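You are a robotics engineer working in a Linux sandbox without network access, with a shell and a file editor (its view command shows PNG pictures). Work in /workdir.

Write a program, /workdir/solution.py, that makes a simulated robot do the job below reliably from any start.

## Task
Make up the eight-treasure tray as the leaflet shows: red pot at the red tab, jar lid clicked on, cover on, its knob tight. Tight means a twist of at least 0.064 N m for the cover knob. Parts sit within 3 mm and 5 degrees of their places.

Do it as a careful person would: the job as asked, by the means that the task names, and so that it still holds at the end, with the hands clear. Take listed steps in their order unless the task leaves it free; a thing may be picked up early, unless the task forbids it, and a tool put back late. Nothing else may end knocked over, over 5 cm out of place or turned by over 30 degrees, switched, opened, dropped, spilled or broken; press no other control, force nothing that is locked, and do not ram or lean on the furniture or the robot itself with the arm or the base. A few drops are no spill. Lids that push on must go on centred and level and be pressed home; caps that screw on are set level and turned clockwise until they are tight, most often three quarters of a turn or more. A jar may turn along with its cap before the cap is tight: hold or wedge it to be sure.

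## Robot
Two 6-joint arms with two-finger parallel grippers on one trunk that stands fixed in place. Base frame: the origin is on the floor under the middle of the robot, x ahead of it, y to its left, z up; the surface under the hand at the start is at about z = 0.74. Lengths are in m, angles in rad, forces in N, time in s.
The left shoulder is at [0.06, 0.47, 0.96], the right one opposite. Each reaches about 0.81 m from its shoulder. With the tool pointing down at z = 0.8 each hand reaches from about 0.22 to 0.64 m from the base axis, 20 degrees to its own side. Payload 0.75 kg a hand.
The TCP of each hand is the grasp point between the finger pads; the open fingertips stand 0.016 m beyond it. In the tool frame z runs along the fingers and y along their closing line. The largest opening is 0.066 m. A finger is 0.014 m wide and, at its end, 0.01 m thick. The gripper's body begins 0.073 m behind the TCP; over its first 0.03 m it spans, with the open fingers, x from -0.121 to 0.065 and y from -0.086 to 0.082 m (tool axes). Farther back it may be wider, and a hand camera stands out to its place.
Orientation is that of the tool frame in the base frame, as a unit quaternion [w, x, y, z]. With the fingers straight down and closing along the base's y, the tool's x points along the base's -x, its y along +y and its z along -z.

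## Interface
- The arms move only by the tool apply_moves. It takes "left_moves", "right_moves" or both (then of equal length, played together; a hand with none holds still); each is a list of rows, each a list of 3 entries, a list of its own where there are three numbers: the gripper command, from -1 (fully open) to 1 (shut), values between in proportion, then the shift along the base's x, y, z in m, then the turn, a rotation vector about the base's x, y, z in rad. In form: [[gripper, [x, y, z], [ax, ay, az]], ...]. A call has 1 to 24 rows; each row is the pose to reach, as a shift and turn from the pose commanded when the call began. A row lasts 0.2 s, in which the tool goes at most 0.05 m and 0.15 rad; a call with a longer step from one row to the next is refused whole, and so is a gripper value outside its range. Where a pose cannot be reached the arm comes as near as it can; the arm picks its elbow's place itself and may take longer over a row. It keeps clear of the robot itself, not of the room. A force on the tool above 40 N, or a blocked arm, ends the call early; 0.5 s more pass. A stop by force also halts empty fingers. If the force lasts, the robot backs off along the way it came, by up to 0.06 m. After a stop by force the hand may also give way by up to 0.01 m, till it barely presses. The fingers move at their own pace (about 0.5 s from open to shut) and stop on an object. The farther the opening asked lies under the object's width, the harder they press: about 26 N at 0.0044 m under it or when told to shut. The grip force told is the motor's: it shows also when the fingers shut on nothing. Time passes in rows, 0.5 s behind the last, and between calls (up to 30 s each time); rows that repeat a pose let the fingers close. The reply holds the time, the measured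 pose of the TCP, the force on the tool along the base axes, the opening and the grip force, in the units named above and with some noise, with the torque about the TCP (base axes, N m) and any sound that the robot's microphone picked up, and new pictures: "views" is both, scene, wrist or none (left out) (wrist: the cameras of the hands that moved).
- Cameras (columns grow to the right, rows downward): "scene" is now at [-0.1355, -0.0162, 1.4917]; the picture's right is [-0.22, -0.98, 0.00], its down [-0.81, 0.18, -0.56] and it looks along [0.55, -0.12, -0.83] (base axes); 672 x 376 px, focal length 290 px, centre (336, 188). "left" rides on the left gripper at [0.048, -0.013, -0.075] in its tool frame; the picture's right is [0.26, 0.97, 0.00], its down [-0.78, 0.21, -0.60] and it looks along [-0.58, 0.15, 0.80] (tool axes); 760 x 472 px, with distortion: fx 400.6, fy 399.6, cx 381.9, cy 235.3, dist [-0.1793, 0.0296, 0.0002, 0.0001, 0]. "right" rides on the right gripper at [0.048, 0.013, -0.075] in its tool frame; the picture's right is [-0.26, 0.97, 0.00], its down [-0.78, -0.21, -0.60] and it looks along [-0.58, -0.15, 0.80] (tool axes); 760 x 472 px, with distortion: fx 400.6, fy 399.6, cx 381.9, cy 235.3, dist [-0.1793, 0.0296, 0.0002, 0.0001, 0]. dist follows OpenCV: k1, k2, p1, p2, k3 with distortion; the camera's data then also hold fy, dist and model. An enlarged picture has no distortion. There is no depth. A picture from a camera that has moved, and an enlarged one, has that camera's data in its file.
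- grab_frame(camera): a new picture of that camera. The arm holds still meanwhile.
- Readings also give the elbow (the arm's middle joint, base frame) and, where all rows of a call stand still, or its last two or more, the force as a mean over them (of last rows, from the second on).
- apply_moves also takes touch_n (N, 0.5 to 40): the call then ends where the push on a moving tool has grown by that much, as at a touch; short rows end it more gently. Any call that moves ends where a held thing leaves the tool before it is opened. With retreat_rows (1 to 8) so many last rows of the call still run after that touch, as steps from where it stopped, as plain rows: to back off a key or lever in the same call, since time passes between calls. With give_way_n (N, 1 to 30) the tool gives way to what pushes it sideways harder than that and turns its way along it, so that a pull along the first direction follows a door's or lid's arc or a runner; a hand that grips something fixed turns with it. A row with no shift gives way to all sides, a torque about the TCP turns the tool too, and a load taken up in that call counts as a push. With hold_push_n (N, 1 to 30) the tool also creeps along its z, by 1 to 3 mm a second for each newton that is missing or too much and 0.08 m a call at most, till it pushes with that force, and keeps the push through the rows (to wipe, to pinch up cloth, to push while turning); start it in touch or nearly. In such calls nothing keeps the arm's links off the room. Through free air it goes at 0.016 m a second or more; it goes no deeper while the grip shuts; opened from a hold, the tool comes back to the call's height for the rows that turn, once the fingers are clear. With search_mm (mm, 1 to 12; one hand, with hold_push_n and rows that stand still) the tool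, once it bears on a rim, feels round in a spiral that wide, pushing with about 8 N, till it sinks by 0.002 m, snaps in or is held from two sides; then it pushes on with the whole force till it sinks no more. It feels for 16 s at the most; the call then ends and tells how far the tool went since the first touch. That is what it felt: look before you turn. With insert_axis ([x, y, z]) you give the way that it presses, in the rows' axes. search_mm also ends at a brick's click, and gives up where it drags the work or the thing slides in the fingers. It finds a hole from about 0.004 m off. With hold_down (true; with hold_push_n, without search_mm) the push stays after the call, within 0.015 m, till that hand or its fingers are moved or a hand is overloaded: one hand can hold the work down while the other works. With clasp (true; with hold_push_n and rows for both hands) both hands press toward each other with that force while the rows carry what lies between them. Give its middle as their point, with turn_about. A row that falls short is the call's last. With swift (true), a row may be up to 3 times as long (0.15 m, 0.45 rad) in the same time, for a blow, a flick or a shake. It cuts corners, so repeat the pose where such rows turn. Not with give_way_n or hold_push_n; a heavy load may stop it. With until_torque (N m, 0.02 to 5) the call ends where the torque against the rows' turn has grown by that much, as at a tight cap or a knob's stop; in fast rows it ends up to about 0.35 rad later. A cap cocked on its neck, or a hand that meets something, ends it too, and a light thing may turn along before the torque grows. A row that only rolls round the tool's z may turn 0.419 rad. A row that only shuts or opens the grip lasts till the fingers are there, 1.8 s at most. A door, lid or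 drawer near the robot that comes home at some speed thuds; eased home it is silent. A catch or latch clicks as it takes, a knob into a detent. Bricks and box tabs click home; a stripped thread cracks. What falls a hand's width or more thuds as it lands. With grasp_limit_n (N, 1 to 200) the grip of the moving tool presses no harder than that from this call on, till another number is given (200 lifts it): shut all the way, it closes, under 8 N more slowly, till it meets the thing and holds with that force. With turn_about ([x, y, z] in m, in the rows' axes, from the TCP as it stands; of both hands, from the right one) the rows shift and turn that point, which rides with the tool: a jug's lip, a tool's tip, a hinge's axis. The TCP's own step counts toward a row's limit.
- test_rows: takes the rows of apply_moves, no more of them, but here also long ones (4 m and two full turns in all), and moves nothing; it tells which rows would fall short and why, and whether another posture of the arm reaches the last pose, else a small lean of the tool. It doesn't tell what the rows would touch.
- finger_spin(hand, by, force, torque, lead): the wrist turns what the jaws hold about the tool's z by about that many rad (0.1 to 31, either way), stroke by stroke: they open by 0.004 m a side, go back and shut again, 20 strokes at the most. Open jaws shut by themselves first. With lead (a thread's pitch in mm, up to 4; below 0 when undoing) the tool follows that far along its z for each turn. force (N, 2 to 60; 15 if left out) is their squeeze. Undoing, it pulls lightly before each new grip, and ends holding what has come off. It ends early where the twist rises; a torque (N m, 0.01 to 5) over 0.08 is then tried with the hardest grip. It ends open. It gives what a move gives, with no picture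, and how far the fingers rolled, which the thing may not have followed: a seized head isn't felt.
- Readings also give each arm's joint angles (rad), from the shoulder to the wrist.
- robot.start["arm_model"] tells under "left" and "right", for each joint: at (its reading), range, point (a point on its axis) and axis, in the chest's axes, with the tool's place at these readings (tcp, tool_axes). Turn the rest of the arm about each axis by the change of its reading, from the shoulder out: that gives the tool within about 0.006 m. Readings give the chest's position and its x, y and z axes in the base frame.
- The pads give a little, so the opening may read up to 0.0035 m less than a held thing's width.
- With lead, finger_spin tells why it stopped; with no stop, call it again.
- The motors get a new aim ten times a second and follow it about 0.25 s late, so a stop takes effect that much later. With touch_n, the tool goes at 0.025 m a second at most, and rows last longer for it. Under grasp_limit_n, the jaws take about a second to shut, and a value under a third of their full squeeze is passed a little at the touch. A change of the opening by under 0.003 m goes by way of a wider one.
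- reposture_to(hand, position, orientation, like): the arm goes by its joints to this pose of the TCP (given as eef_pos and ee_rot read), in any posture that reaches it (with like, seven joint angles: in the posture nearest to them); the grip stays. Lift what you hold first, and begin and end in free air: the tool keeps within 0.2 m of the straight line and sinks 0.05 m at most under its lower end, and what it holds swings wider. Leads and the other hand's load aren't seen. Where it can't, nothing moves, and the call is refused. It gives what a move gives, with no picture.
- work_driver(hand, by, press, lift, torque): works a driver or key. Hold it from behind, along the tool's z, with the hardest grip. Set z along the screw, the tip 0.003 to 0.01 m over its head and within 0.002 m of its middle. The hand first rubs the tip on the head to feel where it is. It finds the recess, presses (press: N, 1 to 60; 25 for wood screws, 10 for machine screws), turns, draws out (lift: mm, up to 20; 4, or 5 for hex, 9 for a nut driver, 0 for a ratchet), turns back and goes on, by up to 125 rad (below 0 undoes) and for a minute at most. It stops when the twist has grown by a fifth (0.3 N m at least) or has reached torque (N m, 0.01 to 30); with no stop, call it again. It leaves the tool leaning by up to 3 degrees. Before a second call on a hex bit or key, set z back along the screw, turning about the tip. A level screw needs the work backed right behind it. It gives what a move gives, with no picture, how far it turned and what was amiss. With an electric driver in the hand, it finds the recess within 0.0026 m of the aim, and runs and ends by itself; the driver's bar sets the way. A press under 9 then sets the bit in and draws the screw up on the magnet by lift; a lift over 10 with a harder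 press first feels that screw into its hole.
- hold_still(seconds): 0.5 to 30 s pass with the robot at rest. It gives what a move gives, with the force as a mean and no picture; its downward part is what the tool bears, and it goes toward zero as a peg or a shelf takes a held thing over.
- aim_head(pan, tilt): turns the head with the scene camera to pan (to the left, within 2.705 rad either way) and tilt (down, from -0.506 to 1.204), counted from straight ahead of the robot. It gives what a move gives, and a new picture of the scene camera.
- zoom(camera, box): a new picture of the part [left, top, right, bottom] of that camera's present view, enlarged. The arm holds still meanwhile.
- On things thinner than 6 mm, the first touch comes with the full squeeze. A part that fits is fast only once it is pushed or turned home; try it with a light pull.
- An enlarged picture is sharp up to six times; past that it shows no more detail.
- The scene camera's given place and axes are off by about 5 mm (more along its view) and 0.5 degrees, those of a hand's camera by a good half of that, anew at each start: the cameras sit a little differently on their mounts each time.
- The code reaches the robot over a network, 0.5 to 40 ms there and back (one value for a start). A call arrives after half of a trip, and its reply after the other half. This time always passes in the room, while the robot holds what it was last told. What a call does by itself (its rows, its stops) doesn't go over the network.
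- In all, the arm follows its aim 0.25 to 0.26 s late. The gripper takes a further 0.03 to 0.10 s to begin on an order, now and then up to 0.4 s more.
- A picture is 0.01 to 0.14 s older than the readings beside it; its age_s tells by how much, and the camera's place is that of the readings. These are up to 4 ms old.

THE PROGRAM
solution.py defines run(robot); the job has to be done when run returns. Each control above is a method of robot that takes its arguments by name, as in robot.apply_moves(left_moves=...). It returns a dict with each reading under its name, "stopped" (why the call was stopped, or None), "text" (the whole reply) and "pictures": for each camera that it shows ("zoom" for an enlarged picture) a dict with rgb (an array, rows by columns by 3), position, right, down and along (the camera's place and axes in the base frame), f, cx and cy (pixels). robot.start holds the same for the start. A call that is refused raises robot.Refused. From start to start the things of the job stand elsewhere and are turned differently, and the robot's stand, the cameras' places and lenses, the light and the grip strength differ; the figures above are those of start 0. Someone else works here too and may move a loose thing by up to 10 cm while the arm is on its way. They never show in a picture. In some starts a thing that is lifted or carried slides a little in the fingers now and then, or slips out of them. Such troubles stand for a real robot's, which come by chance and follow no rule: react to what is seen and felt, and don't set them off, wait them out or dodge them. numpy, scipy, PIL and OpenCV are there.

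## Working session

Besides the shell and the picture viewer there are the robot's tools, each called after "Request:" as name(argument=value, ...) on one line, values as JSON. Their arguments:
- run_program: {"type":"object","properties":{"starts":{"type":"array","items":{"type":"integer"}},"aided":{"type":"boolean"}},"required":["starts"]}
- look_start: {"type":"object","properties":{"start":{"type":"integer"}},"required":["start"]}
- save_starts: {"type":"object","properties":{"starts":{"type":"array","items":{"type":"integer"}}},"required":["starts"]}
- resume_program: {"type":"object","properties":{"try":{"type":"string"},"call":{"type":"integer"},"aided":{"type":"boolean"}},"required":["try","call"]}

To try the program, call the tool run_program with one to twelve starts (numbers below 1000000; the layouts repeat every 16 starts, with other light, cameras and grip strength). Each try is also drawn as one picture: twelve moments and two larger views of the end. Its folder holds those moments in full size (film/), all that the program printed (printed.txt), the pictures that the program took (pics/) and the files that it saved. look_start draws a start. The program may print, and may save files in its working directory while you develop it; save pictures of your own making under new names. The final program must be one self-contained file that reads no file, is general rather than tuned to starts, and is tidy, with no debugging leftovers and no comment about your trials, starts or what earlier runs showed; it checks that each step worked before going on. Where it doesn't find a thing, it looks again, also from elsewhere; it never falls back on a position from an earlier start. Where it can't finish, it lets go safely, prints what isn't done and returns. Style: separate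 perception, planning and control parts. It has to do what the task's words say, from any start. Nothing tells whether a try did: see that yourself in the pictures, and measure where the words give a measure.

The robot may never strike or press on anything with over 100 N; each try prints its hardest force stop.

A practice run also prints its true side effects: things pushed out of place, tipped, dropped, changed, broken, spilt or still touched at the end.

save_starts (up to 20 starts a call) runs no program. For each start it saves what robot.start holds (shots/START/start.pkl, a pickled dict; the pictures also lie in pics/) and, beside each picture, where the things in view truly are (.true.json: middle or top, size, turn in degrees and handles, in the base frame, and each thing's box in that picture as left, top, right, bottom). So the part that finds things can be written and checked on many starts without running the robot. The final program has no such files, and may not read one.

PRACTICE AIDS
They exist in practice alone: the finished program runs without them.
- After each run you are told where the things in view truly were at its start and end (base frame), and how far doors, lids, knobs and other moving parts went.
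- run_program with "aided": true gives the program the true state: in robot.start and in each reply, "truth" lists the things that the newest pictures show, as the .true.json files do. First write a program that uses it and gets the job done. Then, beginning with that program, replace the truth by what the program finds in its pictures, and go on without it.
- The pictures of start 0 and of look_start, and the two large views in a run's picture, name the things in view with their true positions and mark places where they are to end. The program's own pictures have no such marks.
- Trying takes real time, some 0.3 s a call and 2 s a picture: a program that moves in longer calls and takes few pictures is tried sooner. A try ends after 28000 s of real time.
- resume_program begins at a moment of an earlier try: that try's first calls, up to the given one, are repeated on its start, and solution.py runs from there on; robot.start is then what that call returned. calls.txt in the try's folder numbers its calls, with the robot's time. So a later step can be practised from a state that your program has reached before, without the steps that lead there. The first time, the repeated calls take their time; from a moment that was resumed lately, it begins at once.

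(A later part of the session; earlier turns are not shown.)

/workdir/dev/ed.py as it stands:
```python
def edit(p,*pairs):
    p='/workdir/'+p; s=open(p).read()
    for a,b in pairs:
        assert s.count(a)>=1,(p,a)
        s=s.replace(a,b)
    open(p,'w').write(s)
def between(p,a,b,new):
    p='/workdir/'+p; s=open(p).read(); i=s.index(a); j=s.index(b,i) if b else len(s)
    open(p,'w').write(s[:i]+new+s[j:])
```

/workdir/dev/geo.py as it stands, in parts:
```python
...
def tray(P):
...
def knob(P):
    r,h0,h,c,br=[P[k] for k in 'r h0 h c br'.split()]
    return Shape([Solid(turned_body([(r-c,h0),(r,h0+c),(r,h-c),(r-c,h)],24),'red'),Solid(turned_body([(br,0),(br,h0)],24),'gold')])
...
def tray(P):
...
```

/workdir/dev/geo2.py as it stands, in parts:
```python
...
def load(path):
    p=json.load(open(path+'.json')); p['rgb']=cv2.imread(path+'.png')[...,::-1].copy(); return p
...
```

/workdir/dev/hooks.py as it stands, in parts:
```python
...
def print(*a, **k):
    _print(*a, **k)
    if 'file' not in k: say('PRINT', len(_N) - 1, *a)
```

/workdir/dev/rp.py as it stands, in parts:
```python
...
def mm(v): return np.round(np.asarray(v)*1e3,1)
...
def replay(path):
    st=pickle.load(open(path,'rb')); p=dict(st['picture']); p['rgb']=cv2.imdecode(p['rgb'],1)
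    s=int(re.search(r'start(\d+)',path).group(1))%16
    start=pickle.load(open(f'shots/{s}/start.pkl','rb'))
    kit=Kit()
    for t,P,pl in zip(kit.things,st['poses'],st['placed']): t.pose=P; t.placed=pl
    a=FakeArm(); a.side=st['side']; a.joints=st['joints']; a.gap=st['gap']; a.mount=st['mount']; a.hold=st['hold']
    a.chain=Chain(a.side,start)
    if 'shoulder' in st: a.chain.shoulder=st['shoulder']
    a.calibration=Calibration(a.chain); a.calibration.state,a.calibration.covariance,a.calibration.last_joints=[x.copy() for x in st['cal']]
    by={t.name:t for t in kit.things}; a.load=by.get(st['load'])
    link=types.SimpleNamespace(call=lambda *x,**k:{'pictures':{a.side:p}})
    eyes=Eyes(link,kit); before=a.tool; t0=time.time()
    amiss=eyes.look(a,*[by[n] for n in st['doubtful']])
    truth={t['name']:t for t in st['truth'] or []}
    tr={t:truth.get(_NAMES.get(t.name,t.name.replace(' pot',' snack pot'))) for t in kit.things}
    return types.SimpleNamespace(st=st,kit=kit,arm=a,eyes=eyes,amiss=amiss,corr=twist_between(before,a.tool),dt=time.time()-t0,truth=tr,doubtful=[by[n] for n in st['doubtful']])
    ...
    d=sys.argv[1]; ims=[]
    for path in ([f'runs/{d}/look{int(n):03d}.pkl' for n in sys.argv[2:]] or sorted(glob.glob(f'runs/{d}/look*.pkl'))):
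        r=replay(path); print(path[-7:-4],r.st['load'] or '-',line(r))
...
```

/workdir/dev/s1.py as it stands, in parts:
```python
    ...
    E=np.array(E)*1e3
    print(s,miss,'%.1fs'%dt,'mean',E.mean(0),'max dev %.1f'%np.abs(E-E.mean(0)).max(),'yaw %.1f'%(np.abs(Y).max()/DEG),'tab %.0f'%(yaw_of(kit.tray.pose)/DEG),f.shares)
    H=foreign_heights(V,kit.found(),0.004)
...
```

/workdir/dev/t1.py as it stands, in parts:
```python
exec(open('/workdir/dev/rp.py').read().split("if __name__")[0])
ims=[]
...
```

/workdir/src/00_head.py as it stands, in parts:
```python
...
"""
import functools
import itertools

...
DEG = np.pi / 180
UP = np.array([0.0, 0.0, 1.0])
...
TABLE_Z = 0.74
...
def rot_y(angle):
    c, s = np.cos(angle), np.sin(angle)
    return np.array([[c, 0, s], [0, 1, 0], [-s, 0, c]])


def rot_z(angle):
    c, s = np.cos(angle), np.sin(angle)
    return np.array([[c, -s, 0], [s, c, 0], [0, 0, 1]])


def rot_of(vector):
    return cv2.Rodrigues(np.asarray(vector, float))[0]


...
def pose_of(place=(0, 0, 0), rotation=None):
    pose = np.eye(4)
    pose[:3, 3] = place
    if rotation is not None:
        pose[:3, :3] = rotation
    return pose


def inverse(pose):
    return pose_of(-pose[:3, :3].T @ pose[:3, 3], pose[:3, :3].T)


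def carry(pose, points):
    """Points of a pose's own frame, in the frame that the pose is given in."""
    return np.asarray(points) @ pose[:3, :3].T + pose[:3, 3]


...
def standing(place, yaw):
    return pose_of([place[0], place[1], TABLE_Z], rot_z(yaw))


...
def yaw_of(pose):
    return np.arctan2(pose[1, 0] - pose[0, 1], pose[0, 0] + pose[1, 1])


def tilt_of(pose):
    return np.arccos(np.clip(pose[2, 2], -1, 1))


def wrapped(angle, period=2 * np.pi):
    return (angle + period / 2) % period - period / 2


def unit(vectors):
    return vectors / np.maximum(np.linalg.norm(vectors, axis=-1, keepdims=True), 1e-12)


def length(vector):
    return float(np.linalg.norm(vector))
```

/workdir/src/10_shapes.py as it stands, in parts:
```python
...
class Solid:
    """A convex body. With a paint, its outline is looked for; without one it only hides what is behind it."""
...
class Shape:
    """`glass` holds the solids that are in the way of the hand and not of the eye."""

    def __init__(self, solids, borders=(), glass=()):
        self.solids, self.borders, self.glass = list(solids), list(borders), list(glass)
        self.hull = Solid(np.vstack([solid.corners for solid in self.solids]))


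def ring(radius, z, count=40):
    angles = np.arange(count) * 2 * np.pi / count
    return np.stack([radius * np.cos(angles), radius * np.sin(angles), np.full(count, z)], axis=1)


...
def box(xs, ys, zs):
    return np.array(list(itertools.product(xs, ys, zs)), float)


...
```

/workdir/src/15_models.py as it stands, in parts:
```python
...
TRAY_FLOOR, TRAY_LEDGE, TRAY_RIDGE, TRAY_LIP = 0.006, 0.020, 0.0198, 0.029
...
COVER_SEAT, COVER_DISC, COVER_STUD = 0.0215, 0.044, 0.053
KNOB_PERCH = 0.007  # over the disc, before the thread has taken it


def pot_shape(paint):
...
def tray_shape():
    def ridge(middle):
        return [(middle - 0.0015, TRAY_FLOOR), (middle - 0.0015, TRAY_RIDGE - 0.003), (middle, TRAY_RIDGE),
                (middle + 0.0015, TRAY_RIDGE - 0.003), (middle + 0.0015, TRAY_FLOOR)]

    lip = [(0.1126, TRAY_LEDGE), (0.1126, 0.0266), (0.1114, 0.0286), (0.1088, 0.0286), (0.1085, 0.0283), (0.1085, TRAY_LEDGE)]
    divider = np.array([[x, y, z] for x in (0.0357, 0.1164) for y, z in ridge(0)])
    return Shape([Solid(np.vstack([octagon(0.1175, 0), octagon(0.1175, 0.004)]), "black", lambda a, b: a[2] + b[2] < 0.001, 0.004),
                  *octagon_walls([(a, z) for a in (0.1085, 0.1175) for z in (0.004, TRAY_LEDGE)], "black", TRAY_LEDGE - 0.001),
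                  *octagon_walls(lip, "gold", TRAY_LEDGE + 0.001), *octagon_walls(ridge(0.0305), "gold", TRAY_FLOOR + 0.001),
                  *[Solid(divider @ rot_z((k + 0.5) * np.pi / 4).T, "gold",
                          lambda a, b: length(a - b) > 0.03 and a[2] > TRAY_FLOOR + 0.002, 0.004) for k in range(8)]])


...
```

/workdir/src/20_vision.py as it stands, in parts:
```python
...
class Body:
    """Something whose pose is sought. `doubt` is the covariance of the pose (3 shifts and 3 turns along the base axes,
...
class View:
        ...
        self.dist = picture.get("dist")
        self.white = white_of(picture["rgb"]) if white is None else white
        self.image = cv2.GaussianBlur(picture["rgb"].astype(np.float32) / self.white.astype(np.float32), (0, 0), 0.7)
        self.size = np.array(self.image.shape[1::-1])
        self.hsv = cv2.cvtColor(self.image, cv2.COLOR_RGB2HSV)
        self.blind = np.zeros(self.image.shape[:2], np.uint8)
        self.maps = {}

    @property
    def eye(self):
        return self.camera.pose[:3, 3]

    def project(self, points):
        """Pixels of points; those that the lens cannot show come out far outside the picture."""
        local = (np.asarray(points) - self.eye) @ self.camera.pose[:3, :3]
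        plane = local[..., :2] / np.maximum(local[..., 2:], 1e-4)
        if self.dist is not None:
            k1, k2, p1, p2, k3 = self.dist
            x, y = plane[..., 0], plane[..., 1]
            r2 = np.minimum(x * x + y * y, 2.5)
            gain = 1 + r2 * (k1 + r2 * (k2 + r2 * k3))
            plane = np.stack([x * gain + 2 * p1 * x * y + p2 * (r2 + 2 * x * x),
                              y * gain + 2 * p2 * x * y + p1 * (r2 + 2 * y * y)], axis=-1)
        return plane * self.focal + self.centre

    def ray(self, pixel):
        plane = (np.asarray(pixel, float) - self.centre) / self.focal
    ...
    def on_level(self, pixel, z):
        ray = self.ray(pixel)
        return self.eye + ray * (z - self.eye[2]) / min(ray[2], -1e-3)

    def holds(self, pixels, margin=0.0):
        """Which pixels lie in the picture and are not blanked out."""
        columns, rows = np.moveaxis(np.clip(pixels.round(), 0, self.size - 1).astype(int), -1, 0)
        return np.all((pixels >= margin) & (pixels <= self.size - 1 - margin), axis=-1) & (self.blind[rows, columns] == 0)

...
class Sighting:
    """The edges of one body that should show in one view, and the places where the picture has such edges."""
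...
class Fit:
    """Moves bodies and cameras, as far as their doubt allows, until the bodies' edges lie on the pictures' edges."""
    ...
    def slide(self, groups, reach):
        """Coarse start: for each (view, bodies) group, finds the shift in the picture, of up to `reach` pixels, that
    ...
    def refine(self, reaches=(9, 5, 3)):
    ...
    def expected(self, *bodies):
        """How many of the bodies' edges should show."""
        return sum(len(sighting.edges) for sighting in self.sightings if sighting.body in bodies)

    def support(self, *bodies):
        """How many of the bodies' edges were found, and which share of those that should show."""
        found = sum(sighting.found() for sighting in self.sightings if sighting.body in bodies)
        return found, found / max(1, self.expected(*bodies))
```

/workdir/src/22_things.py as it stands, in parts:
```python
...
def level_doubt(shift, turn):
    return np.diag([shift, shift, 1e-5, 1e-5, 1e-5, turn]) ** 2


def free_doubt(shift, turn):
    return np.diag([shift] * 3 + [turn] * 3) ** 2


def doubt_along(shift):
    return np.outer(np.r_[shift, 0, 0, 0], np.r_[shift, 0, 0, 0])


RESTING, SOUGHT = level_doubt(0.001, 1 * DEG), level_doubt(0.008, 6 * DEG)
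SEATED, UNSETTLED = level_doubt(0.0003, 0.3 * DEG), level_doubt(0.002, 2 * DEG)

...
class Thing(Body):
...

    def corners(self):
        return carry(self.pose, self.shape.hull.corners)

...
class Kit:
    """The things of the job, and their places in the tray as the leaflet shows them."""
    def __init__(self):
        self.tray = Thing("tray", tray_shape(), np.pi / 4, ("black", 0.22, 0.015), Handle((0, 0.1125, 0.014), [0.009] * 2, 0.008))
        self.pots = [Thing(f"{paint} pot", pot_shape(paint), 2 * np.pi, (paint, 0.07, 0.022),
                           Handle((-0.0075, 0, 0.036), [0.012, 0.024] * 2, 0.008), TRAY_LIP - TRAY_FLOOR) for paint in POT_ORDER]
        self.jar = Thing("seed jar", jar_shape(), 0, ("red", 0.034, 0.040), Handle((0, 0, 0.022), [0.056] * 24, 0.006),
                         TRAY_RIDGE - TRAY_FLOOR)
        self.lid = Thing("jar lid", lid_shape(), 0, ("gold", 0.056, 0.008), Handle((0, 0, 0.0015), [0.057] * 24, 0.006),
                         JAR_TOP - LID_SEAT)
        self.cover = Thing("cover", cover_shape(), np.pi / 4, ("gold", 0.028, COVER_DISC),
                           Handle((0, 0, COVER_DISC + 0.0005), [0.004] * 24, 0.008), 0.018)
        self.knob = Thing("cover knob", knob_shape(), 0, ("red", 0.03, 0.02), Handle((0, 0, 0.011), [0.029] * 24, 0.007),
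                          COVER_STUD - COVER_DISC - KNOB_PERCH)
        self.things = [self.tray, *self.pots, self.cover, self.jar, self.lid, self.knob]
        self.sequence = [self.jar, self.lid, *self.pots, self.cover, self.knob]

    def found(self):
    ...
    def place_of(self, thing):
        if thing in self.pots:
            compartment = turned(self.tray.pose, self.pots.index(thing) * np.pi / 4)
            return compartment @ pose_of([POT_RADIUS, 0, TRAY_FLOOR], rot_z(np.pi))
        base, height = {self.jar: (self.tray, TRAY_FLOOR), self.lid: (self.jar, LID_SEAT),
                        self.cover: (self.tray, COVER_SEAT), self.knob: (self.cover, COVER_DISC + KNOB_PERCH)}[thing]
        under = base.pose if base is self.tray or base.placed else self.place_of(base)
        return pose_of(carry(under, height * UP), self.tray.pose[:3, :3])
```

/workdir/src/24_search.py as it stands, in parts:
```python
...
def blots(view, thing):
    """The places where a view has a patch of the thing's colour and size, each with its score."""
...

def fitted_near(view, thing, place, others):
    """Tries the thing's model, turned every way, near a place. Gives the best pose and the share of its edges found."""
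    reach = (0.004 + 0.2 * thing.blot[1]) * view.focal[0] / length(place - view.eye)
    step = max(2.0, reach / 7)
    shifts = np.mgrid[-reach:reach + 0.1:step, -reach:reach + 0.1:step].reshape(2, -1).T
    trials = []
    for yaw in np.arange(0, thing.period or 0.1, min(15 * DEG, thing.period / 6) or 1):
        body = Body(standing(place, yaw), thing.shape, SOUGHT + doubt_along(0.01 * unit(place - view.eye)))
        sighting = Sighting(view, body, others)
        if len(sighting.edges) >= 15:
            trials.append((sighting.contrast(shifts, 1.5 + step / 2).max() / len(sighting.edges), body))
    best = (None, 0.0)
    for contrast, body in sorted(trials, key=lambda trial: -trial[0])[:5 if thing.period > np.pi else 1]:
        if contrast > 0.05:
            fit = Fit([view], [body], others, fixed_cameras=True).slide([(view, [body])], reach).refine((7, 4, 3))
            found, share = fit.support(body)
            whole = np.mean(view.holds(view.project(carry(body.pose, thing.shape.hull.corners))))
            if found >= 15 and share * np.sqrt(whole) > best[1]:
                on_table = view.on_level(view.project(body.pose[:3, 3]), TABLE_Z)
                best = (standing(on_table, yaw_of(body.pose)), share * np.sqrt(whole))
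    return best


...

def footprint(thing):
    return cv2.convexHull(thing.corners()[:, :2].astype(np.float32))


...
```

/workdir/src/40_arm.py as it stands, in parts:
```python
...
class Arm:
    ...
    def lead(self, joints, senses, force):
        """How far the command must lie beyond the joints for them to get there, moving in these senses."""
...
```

View /workdir/tmp/a.png

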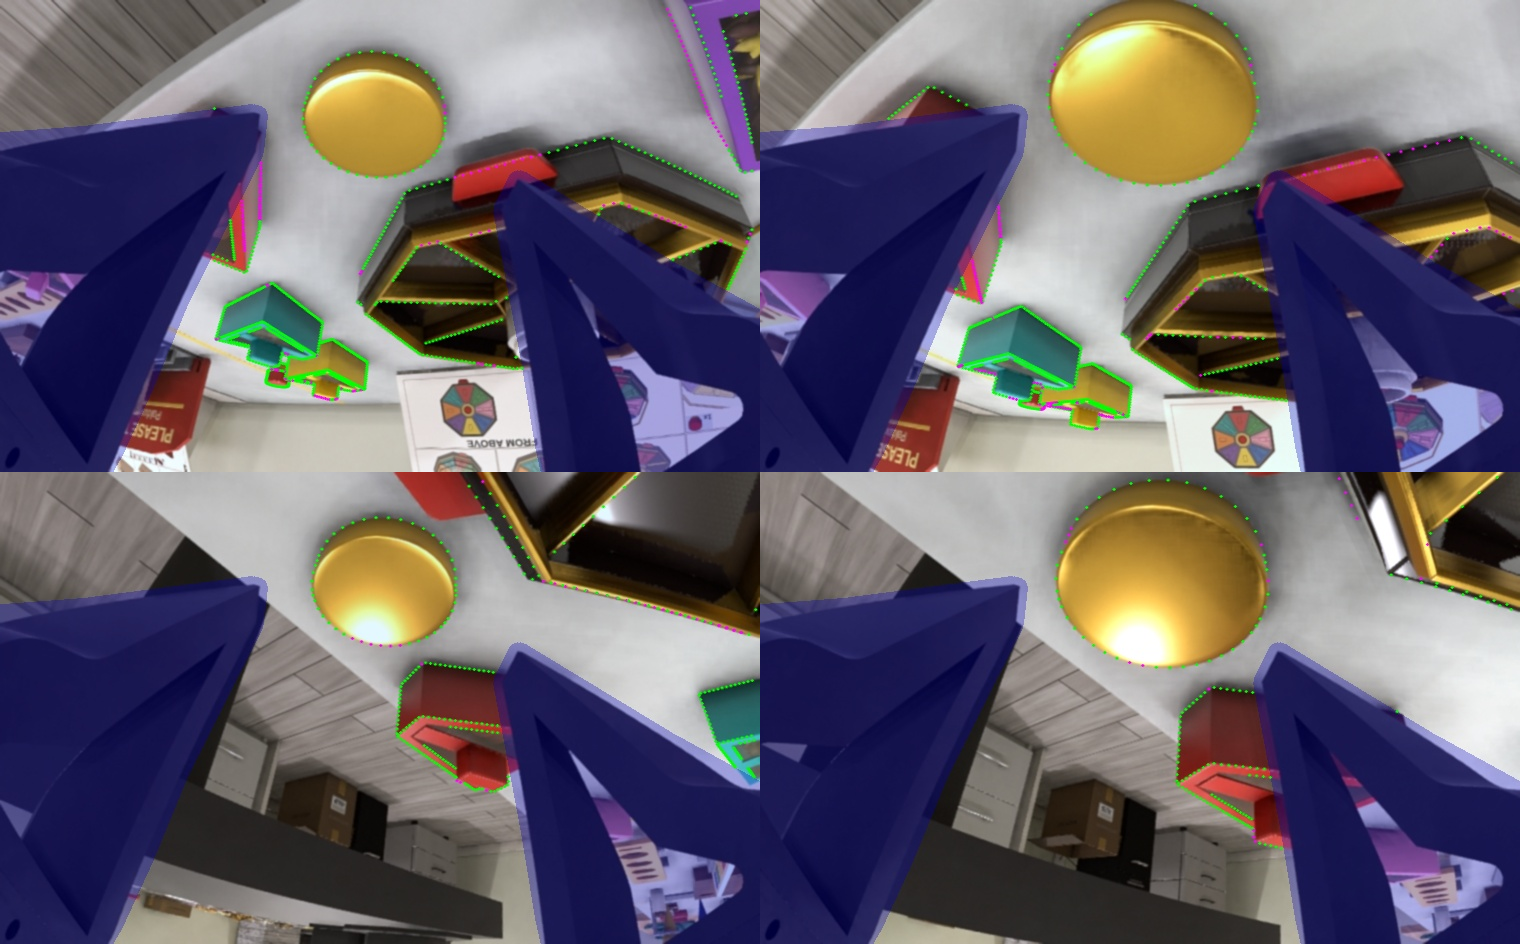

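```bash
cd /workdir && export OMP_NUM_THREADS=1 OPENBLAS_NUM_THREADS=1 && cat dev/geo2.py | head -30 && cat > dev/q1.py <<'EOF'
__name__='x'
exec(open('/workdir/dev/rp.py').read())
UNSETTLED=free_doubt(0.003,3*DEG)
for d in sys.argv[1:]:
    for path in sorted(glob.glob(f'runs/{d}/look*.pkl')):
        st=pickle.load(open(path,'rb')); names=[t.name for t in Kit().things] if 'names' not in globals() else names
        if not st['doubtful'] or not st['placed'][names.index(st['doubtful'][0])]: continue
        r=replay(path); t=r.doubtful[0]; f=r.eyes.fit
        rel=inverse(r.kit.place_of(t))@t.pose
        print(path[-20:-4],t.name[:9],'%d/%d'%(f.support(t)[0],f.expected(t)),mm(rel[:3,3]),'tilt %.1f'%(tilt_of(rel)/DEG),'yaw %.1f'%(wrapped(yaw_of(rel),t.period or 1e-9)/DEG),'sd',mm(np.sqrt(np.diag(t.covariance))) if t.covariance is not None else None)
EOF
python3 dev/q1.py 014_start0 014_start4 014_start9 014_start11 2>&1 | cut -c1-150; python3 dev/q1.py 017_start11 | head -4
```

```text
import json,glob,pickle,sys
for f in sorted(glob.glob('/workdir/src/*.py')): exec(compile(open(f).read(),f,'exec'))
np.set_printoptions(precision=2,suppress=True,linewidth=200)
def load(path):
    p=json.load(open(path+'.json')); p['rgb']=cv2.imread(path+'.png')[...,::-1].copy(); return p
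def campose(p):
    R=np.array([p['right'],p['down'],p['along']]).T
    return pose_of(p['position'],Rotation.from_matrix(R).as_matrix())
def draw(view,fit,scale=2,crop=True):
    im=np.clip(view.image*170,0,255).astype(np.uint8)[...,::-1]
    im=cv2.resize(im,None,fx=scale,fy=scale,interpolation=cv2.INTER_CUBIC)
    allp=[]
    for s in fit.sightings:
        if s.view is not view: continue
        px,_=s.in_picture(); allp.append(px)
        ok=np.ones(len(px),bool)
        if s.offsets is not None:
            m,w=s.misses(2.0); ok=(abs(m)<1.3)&(w>0.15)
        for u,o in zip(px,ok):
            cv2.circle(im,tuple(np.round(((u+0.5)*scale-0.5)*16).astype(int)),20,(0,255,0) if o else (255,0,255),-1,cv2.LINE_AA,4)
    if crop and allp:
        a=np.vstack(allp)*scale; lo=np.maximum(a.min(0)-25,0).astype(int); hi=(a.max(0)+25).astype(int)
        im=im[lo[1]:hi[1],lo[0]:hi[0]]
    return im
def tile(ims,out,cols=2,w=760,h=480):
    o=[]
    for im in ims:
        k=min(w/im.shape[1],h/im.shape[0]); im=cv2.resize(im,None,fx=k,fy=k,interpolation=cv2.INTER_AREA if k<1 else cv2.INTER_CUBIC)
        t=np.zeros((h,w,3),np.uint8); t[:im.shape[0],:im.shape[1]]=im[:h,:w]; o.append(t)
    while len(o)%cols: o.append(np.zeros_like(o[0]))
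4_start0/look012 seed jar 105/138 [-0.2  0.4 -1.2] tilt 0.1 yaw -0.0 sd [ 0.6  0.5  0.5  9.5  9.7 51.6]
4_start0/look018 jar lid 42/48 [-0.3  0.1  0.8] tilt 0.1 yaw 0.0 sd [ 0.5  0.4  0.8 26.3 24.1 52. ]
4_start0/look019 jar lid 32/35 [-0.4  0.   0.6] tilt 0.3 yaw 0.0 sd [ 0.3  0.3  0.4 21.4 21.  51.2]
4_start0/look025 red pot 109/119 [-0.2 -0.2  0.7] tilt 0.2 yaw -0.3 sd [ 0.7  0.8  0.8 21.3 22.6  6.1]
4_start0/look031 teal pot 106/128 [-0.1  0.8  0.8] tilt 0.2 yaw -0.6 sd [ 0.4  1.   0.8 29.5 10.5  7.6]
4_start0/look042 orange po 155/166 [-0.1  0.   0. ] tilt 0.7 yaw -0.0 sd [ 0.6  0.6  0.6 25.6 17.3  6. ]
4_start0/look053 purple po 157/162 [-0.3 -0.5  0.2] tilt 0.3 yaw 0.2 sd [ 0.4  0.4  0.5 12.6  7.2  5.5]
4_start0/look064 yellow po 132/140 [-0.  -0.4  0.1] tilt 0.4 yaw 0.0 sd [0.8 0.3 0.6 6.1 9.6 5. ]
4_start0/look070 blue pot 104/120 [-0.4  0.4 -0.4] tilt 0.2 yaw -0.1 sd [ 0.6  0.6  0.6 11.3  8.9  5.1]
4_start0/look076 pink pot 132/138 [0.4 0.5 0.4] tilt 0.1 yaw -0.2 sd [0.3 0.7 0.6 9.1 5.7 5.1]
4_start0/look082 green pot 146/153 [0.4 0.1 0.2] tilt 0.6 yaw -0.5 sd [ 0.5  0.4  0.4 14.6 14.8  6.3]
4_start0/look088 cover 196/226 [-0.6 -0.4 -0.6] tilt 0.0 yaw 0.3 sd [0.3 0.2 0.2 2.6 2.7 4.7]
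4_start0/look094 cover kno 62/73 [-0.1  0.5  0.2] tilt 0.5 yaw -0.0 sd [ 0.9  0.6  0.7 27.8 39.5 48.4]
4_start4/look022 seed jar 109/139 [-0.1  0.1 -0.8] tilt 0.1 yaw 0.0 sd [ 0.6  0.5  0.5  7.9  7.9 50.3]
4_start4/look035 jar lid 45/48 [ 0.  -0.2  0.9] tilt 1.0 yaw 0.0 sd [ 0.5  0.4  0.7 18.5 18.2 51.1]
4_start4/look036 jar lid 31/33 [-0.7 -0.   0.3] tilt 0.3 yaw -0.0 sd [ 0.3  0.3  0.4 17.3 18.4 46.9]
4_start4/look047 red pot 128/141 [ 0.3 -0.8  0.7] tilt 0.2 yaw 0.2 sd [ 0.6  0.7  0.7 11.5 17.5  8.4]
4_start4/look053 teal pot 157/157 [-0.  -0.6  0.6] tilt 0.1 yaw 0.2 sd [0.4 0.4 0.3 6.9 6.7 6.6]
4_start4/look064 orange po 126/147 [-0.6  0.3  0.8] tilt 0.5 yaw 0.8 sd [1.2 0.2 0.4 4.6 5.6 5.5]
4_start4/look075 purple po 121/130 [-1.2 -0.3 -0.6] tilt 0.4 yaw 0.5 sd [0.8 0.6 0.6 8.4 7.8 7.4]
4_start4/look086 yellow po 125/132 [-0.4  0.4 -0.2] tilt 0.3 yaw 0.3 sd [0.9 0.4 0.6 5.2 9.2 6.3]
4_start4/look092 blue pot 151/162 [-0.4  0.3  1. ] tilt 0.1 yaw -0.3 sd [0.4 0.3 0.3 8.6 5.8 5.6]
4_start4/look103 pink pot 171/175 [0.5 0.7 0.8] tilt 0.5 yaw -0.3 sd [ 0.4  0.3  0.4 11.2  7.9  5.2]
4_start4/look109 green pot 128/133 [-1.   0.2  1.1] tilt 1.6 yaw -0.9 sd [ 0.5  1.   0.8 32.4 12.9  5.8]
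4_start4/look115 cover 179/214 [-0.7 -0.8 -0.9] tilt 0.1 yaw 0.0 sd [0.3 0.2 0.2 3.3 3.3 3.7]
4_start4/look126 cover kno 70/79 [ 0.3 -0.5  0.7] tilt 0.2 yaw 0.0 sd [ 0.8  0.7  0.7 26.2 26.  48.3]
4_start9/look012 seed jar 117/139 [-2.  -0.5 -0.5] tilt 0.2 yaw -0.0 sd [ 0.5  0.5  0.3  5.3  4.9 50.4]
4_start9/look018 jar lid 39/48 [ 0.2 -0.5  1.2] tilt 4.5 yaw -0.0 sd [ 0.4  0.7  0.4 11.3 15.7 50.1]
4_start9/look019 jar lid 36/37 [ 0.2 -0.5  0.3] tilt 0.8 yaw -0.0 sd [ 0.3  0.3  0.4 21.6 20.2 46.8]
4_start9/look025 red pot 128/145 [0.3 0.3 1.2] tilt 0.5 yaw 0.4 sd [ 0.5  0.7  0.7  9.7 13.   7.2]
4_start9/look031 teal pot 150/151 [-0.1 -0.1  1.1] tilt 0.1 yaw -0.1 sd [0.4 0.4 0.4 9.5 8.9 6.4]
4_start9/look038 orange po 150/156 [ 0.1 -0.7  0.2] tilt 0.3 yaw 0.1 sd [0.8 0.2 0.4 4.9 5.3 4.5]
4_start9/look044 purple po 121/128 [-0.5 -0.1 -0.4] tilt 0.5 yaw 0.1 sd [0.8 0.6 0.6 8.8 8.2 6.6]
4_start9/look055 yellow po 120/133 [-0.3  0.9  0.1] tilt 0.2 yaw 0.2 sd [0.8 0.4 0.6 5.6 9.1 5.5]
4_start9/look061 blue pot 159/164 [-0.1 -0.6  0.7] tilt 1.0 yaw -1.0 sd [ 0.4  0.4  0.4 10.1  6.4  5.7]
4_start9/look072 pink pot 160/171 [0.6 0.7 1. ] tilt 0.2 yaw -0.3 sd [ 0.4  0.4  0.4 17.5 11.5  5.8]
4_start9/look078 green pot 125/131 [-1.3  0.2  1.6] tilt 1.7 yaw -0.6 sd [ 0.5  1.   0.8 32.2 13.7  5.2]
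4_start9/look084 cover 185/221 [ 0.4 -0.3 -1. ] tilt 0.2 yaw -0.1 sd [0.3 0.2 0.2 3.6 3.5 3.6]
4_start9/look090 cover kno 70/87 [-0.3  0.1 -0.2] tilt 0.6 yaw 0.0 sd [ 0.9  0.8  0.5 18.4 17.9 48. ]
_start11/look008 seed jar 98/120 [-1.1  0.7 -1.2] tilt 0.9 yaw 0.0 sd [ 0.8  0.3  0.5  8.  18.6 52.3]
_start11/look014 jar lid 41/48 [0.1 0.3 0.8] tilt 0.7 yaw -0.0 sd [ 0.3  0.4  0.9 30.2 30.7 51.6]
_start11/look015 jar lid 25/33 [-0.2 -0.1  0.3] tilt 0.5 yaw 0.0 sd [ 0.4  0.3  0.7 31.8 35.3 50.9]
_start11/look021 red pot 99/111 [-0.2  0.6  0.9] tilt 0.2 yaw -0.0 sd [ 0.8  0.9  0.9 22.1 24.6  7.5]
_start11/look027 teal pot 121/124 [0.6 0.2 0.9] tilt 0.4 yaw -0.3 sd [ 0.8  0.5  0.6 15.1 33.1  5.9]
_start11/look038 orange po 153/160 [0.1 0.3 1. ] tilt 0.1 yaw 0.0 sd [ 0.6  0.4  0.6 15.3 12.1  6. ]
_start11/look044 purple po 149/160 [-0.3 -0.7  0. ] tilt 1.1 yaw 0.5 sd [ 0.5  0.6  0.6 21.7 10.7  6.3]
_start11/look050 yellow po 146/154 [-0.8 -0.1  0.9] tilt 0.2 yaw 0.3 sd [0.3 0.6 0.5 6.4 8.7 5.7]
_start11/look056 blue pot 128/136 [-0.8  0.6 -0. ] tilt 0.4 yaw 0.0 sd [0.6 0.3 0.7 7.3 9.8 4.4]
_start11/look062 pink pot 147/148 [ 0.4 -0.9  0.3] tilt 1.1 yaw -0.0 sd [ 0.6  0.7  0.6 25.7 19.9  3.9]
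_start11/look068 green pot 124/131 [-0.1 -0.9  0.7] tilt 0.3 yaw -0.0 sd [ 0.7  0.4  0.6  6.8 11.8  7.7]
_start11/look074 cover 252/274 [-0.1 -0.8 -0.5] tilt 0.2 yaw 0.0 sd [0.4 0.3 0.2 1.7 2.  4.9]
_start11/look080 cover kno 62/70 [0.3 0.8 0.8] tilt 0.4 yaw -0.0 sd [ 0.8  0.5  0.8 26.8 43.9 46. ]
_start11/look001 cover kno 57/67 [-0.2  0.6 -5.5] tilt 0.9 yaw 0.0 sd [ 0.5  0.7  0.5 40.6 24.7 44.5]
_start11/look002 cover kno 51/72 [ 0.2  0.4 -5.6] tilt 1.2 yaw 0.0 sd [ 0.6  0.7  0.5 36.8 26.4 43.2]
_start11/look003 cover kno 43/69 [ 0.3  0.3 -5.2] tilt 0.9 yaw -0.0 sd [ 0.6  0.7  0.4 38.3 27.6 45.2]
_start11/look004 cover kno 41/71 [ 0.4  0.1 -5.3] tilt 1.2 yaw -0.0 sd [ 0.6  0.7  0.4 38.  26.3 45.8]
```

```bash
cd /workdir && cp -r src tmp/src_v1 && python3 - <<'EOF'
import sys; sys.path.insert(0,'dev')
from ed import *
edit('src/00_head.py',('import functools\n','import collections\nimport functools\n'))
edit('src/15_models.py',
 ('KNOB_PERCH = 0.007  # over the disc, before the thread has taken it\n',
  'KNOB_PERCH = 0.007  # over the disc, before the thread has taken it\nTHREAD_LENGTH, THREAD_PITCH = 0.006, 0.001\n'),
 ("""lambda a, b: length(a - b) > 0.03 and a[2] > TRAY_FLOOR + 0.002, 0.004) for k in range(8)]])""",
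  """lambda a, b: length(a - b) > 0.03 and a[2] > TRAY_FLOOR + 0.002, 0.004) for k in range(8)]],
                 glass=[Solid(box((0.1175, 0.136), (-0.019, 0.019), (0, 0.012)))])"""))
edit('src/10_shapes.py',('''"""`glass` holds the solids that are in the way of the hand and not of the eye."""''','''"""`glass` holds the solids that are in the way of the hand and do not count for the eye."""'''))
edit('src/22_things.py',
 ("SEATED, UNSETTLED = level_doubt(0.0003, 0.3 * DEG), level_doubt(0.002, 2 * DEG)",
  "SEATED, UNSETTLED = level_doubt(0.0003, 0.3 * DEG), free_doubt(0.0025, 2 * DEG)\nASKEW = free_doubt(0.006, 6 * DEG)"),
 ('''    def corners(self):
''','''    @property
    def askew(self):
        """Whether it lies anywhere but upright on the table or in its place."""
        return not self.placed and (tilt_of(self.pose) > 3 * DEG or self.pose[2, 3] > TABLE_Z + 0.003)

    def clearance(self):
        """How far the fingertips must rise from its handle to be well over it."""
        return self.corners()[:, 2].max() - carry(self.pose, self.handle.place)[2] + 0.008

    def corners(self):
'''),
 ('''        self.sequence = [self.jar, self.lid, *self.pots, self.cover, self.knob]
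''','''        self.sequence = [self.jar, self.lid, *self.pots, self.cover, self.knob]
'''),
 ('''        return pose_of(carry(under, height * UP), self.tray.pose[:3, :3])
''','''        return pose_of(carry(under, height * UP), self.tray.pose[:3, :3])

    def sits(self, thing):
        """Whether a thing is in its place. Until it is pressed home the lid may lean a little."""
        offset = inverse(self.place_of(thing)) @ thing.pose
        lowest = -0.003 - THREAD_LENGTH * (thing is self.knob)
        return (length(offset[:2, 3]) < 0.003 and lowest < offset[2, 3] < 0.003 and tilt_of(offset) < (8 if thing is self.lid else 4) * DEG
                and (not thing.period or abs(wrapped(yaw_of(offset), thing.period)) < 4 * DEG))

    def seat(self, thing):
        """Takes note that a thing is in its place, and so level and at a known height; only the knob's may differ."""
        height = thing.pose[2, 3] if thing is self.knob else self.place_of(thing)[2, 3]
        thing.pose, thing.placed = pose_of([*thing.pose[:2, 3], height], rot_z(yaw_of(thing.pose))), True

    def knob_travel(self):
        return self.place_of(self.knob)[2, 3] - self.knob.pose[2, 3]
'''))
between('src/24_search.py','def fitted_near','def footprint','''def upright_ways(thing):
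    return [rot_z(yaw) for yaw in np.arange(0, thing.period or 0.1, min(15 * DEG, thing.period / 6) or 1)]


def fallen_ways(thing):
    """Rotations in which a thing may have come to rest after a fall: level, leaning on something or on its side."""
    leans = [rot_of(lean * DEG * axis) for lean, count in ((12, 6), (28, 9)) for axis in ring(1, 0, count)]
    ways = [lean @ way for lean in [np.eye(3), *leans] for way in upright_ways(thing)]
    if thing.height > 0.25 * thing.blot[1] and thing.period in (0, 2 * np.pi):
        sides = (0, 67.5, -67.5, 180) if thing.period else (0,)
        ways += [rot_z(yaw * DEG) @ rot_y(np.pi / 2) @ rot_z(-side * DEG) for side in sides for yaw in range(0, 360, 15)]
    return ways


def fitted_near(view, thing, place, others, fallen):
    """Tries the thing's model, turned every way, near a place. Gives the best pose and the share of its edges found."""
    reach = (0.004 + 0.2 * thing.blot[1]) * view.focal[0] / length(place - view.eye)
    step = max(2.0, reach / 7)
    shifts = np.mgrid[-reach:reach + 0.1:step, -reach:reach + 0.1:step].reshape(2, -1).T
    blot, sight = thing.blot[2] * UP, unit(place - view.eye)
    doubt = free_doubt(0.008, 8 * DEG) + doubt_along(0.02 * sight) if fallen else SOUGHT + doubt_along(0.01 * sight)
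    on_others = fallen and any(cv2.pointPolygonTest(footprint(other), place[:2], True) > -0.01 for other in others)
    trials = []
    for way in fallen_ways(thing) if fallen else upright_ways(thing):
        height = TABLE_Z + 0.02 * on_others - ((thing.shape.hull.corners - blot) @ way[2]).min()
        body = Body(pose_of(view.on_level(view.project(place + blot), height) - way @ blot, way), thing.shape, doubt)
        sighting = Sighting(view, body, [] if fallen else others)
        if len(sighting.edges) >= 15:
            trials.append((sighting.contrast(shifts, 1.5 + step / 2).max() / len(sighting.edges), body))
    best = (None, 0.0)
    for contrast, body in sorted(trials, key=lambda trial: -trial[0])[:12 if fallen else 5 if thing.period > np.pi else 1]:
        if contrast > 0.05:
            fit = Fit([view], [body], others, fixed_cameras=True).slide([(view, [body])], reach)
            found, share = fit.refine((12, 7, 4, 3) if fallen else (7, 4, 3)).support(body)
            whole = np.mean(view.holds(view.project(carry(body.pose, thing.shape.hull.corners))))
            if found >= 15 and share * np.sqrt(whole) > best[1]:
                best = (come_to_rest(view, body), share * np.sqrt(whole))
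    return best


def come_to_rest(view, body):
    """The pose of a body that one view has fitted, moved along the line of sight onto the table if it is close to it."""
    place = body.pose[:3, 3]
    height = carry(body.pose, body.shape.hull.corners)[:, 2].min() - TABLE_Z
    if tilt_of(body.pose) < 0.1 * DEG or tilt_of(body.pose) < 4 * DEG and height < 0.004:
        return standing(view.on_level(view.project(place), TABLE_Z), yaw_of(body.pose))
    return body.pose if height > 0.004 else pose_of(view.on_level(view.project(place), place[2] - height), body.pose[:3, :3])


def locate(thing, views, others, near=None, fallen=False):
    """Where the thing stands on the table according to the views, if given not far from a place; or None. If it may have
    fallen, it is also looked for on top of other things, leaning and on its side."""
    taken = [] if fallen else [footprint(other) for other in others]
    leads = [(score, place, view) for view in views for score, place in blots(view, thing)
             if (near is None or length((place - near)[:2]) < 0.15)
             and all(cv2.pointPolygonTest(outline, place[:2], False) < 0 for outline in taken)]
    best, best_share = None, 0.5
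    for _, place, view in sorted(leads, key=lambda lead: -lead[0])[:6 if fallen else 30]:
        pose, share = fitted_near(view, thing, place, others, fallen)
        if share > best_share:
            best, best_share = pose, share
        if best_share > 0.8:
            break
    return best, best_share


''')
EOF
grep -n "locate(" -r src dev/s1.py; cat dev/s1.py; ls runs/008_start0 runs/008_start0/pics | head -40
```

```text
src/24_search.py:78:def locate(thing, views, others, near=None, fallen=False):
src/28_eyes.py:42:                kit.put(thing, self.locate(thing, views))
src/28_eyes.py:51:            pose = self.locate(thing, [view], thing.pose[:3, 3])
src/28_eyes.py:57:    def locate(self, thing, views, near=None):
src/28_eyes.py:59:        pose = locate(thing, views, others, near)
dev/s1.py:9:    for t in kit.things: t.pose=locate(t,V,kit.found())
exec(open('/workdir/dev/geo2.py').read())
import time
NAMES={'tray':'lacquer tray','cover':'tray cover'}
def survey(s):
    d=glob.glob(f'runs/00[89]_start{s}/pics')[0]; p0=load(d+'/003_scene')
    cam=Body(campose(p0),doubt=free_doubt(.006,.01)+doubt_along(0.012*campose(p0)[:3,2]))
    V=[View(load(d+'/%03d_zoom'%i),cam) for i in (4,5,6,7)]
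    kit=Kit(); t0=time.time()
    for t in kit.things: t.pose=locate(t,V,kit.found())
    miss=[t.name for t in kit.things if t.pose is None]
    for t in kit.found(): t.doubt=SOUGHT
    f=Fit(V,kit.found()).slide([(v,[t]) for v in V for t in kit.found()],8).refine((5,3))
    f.shares=np.array([f.support(t)[1] for t in kit.found()])
    kit.tray.pose=turned(kit.tray.pose,tab_turn(kit.tray,V,kit.found()[1:]))
    return kit,V,f,miss,time.time()-t0
if __name__=='__main__':
  ims=[];out={}
  for s in map(int,sys.argv[1:]):
    kit,V,f,miss,dt=survey(s)
    T={t['name']:t for t in json.load(open(f'shots/{s}/pics/000_scene.true.json'))['things']}
    E=[];Y=[]
    for t in kit.found():
        tt=T.get(NAMES.get(t.name,t.name.replace(' pot',' snack pot')))
        if tt: E.append(t.pose[:2,3]-tt['centre'][:2]-[0.008*(t is kit.tray),0]); Y.append(wrapped(yaw_of(t.pose)-(tt['yaw']+90)*DEG,t.period) if t.period else 0)
    E=np.array(E)*1e3
    print(s,miss,'%.1fs'%dt,'mean',E.mean(0),'max dev %.1f'%np.abs(E-E.mean(0)).max(),'yaw %.1f'%(np.abs(Y).max()/DEG),'tab %.0f'%(yaw_of(kit.tray.pose)/DEG),f.shares)
    H=foreign_heights(V,kit.found(),0.004)
    im=cv2.applyColorMap((H/0.15*255).astype(np.uint8),cv2.COLORMAP_JET)
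    for t in kit.found(): cv2.polylines(im,[((footprint(t)[:,0]-WORK_AREA[0])/0.004)[:,::-1].astype(np.int32)],True,(255,255,255))
    ims.append(im[::-1,::-1]); pickle.dump(([t.pose for t in kit.things],H),open(f'tmp/survey{s}.pkl','wb'))
  tile(ims,'tmp/h%s.png'%sys.argv[1],4,450,242)
runs/008_start0:
calls.txt
film
film.png
log.pkl
pics
printed.txt
solution.py

runs/008_start0/pics:
000_left.json
000_left.png
000_right.json
000_right.png
000_scene.json
000_scene.png
003_scene.json
003_scene.png
004_zoom.json
004_zoom.png
005_zoom.json
005_zoom.png
006_zoom.json
006_zoom.png
007_zoom.json
007_zoom.png
008_zoom.json
008_zoom.png
```

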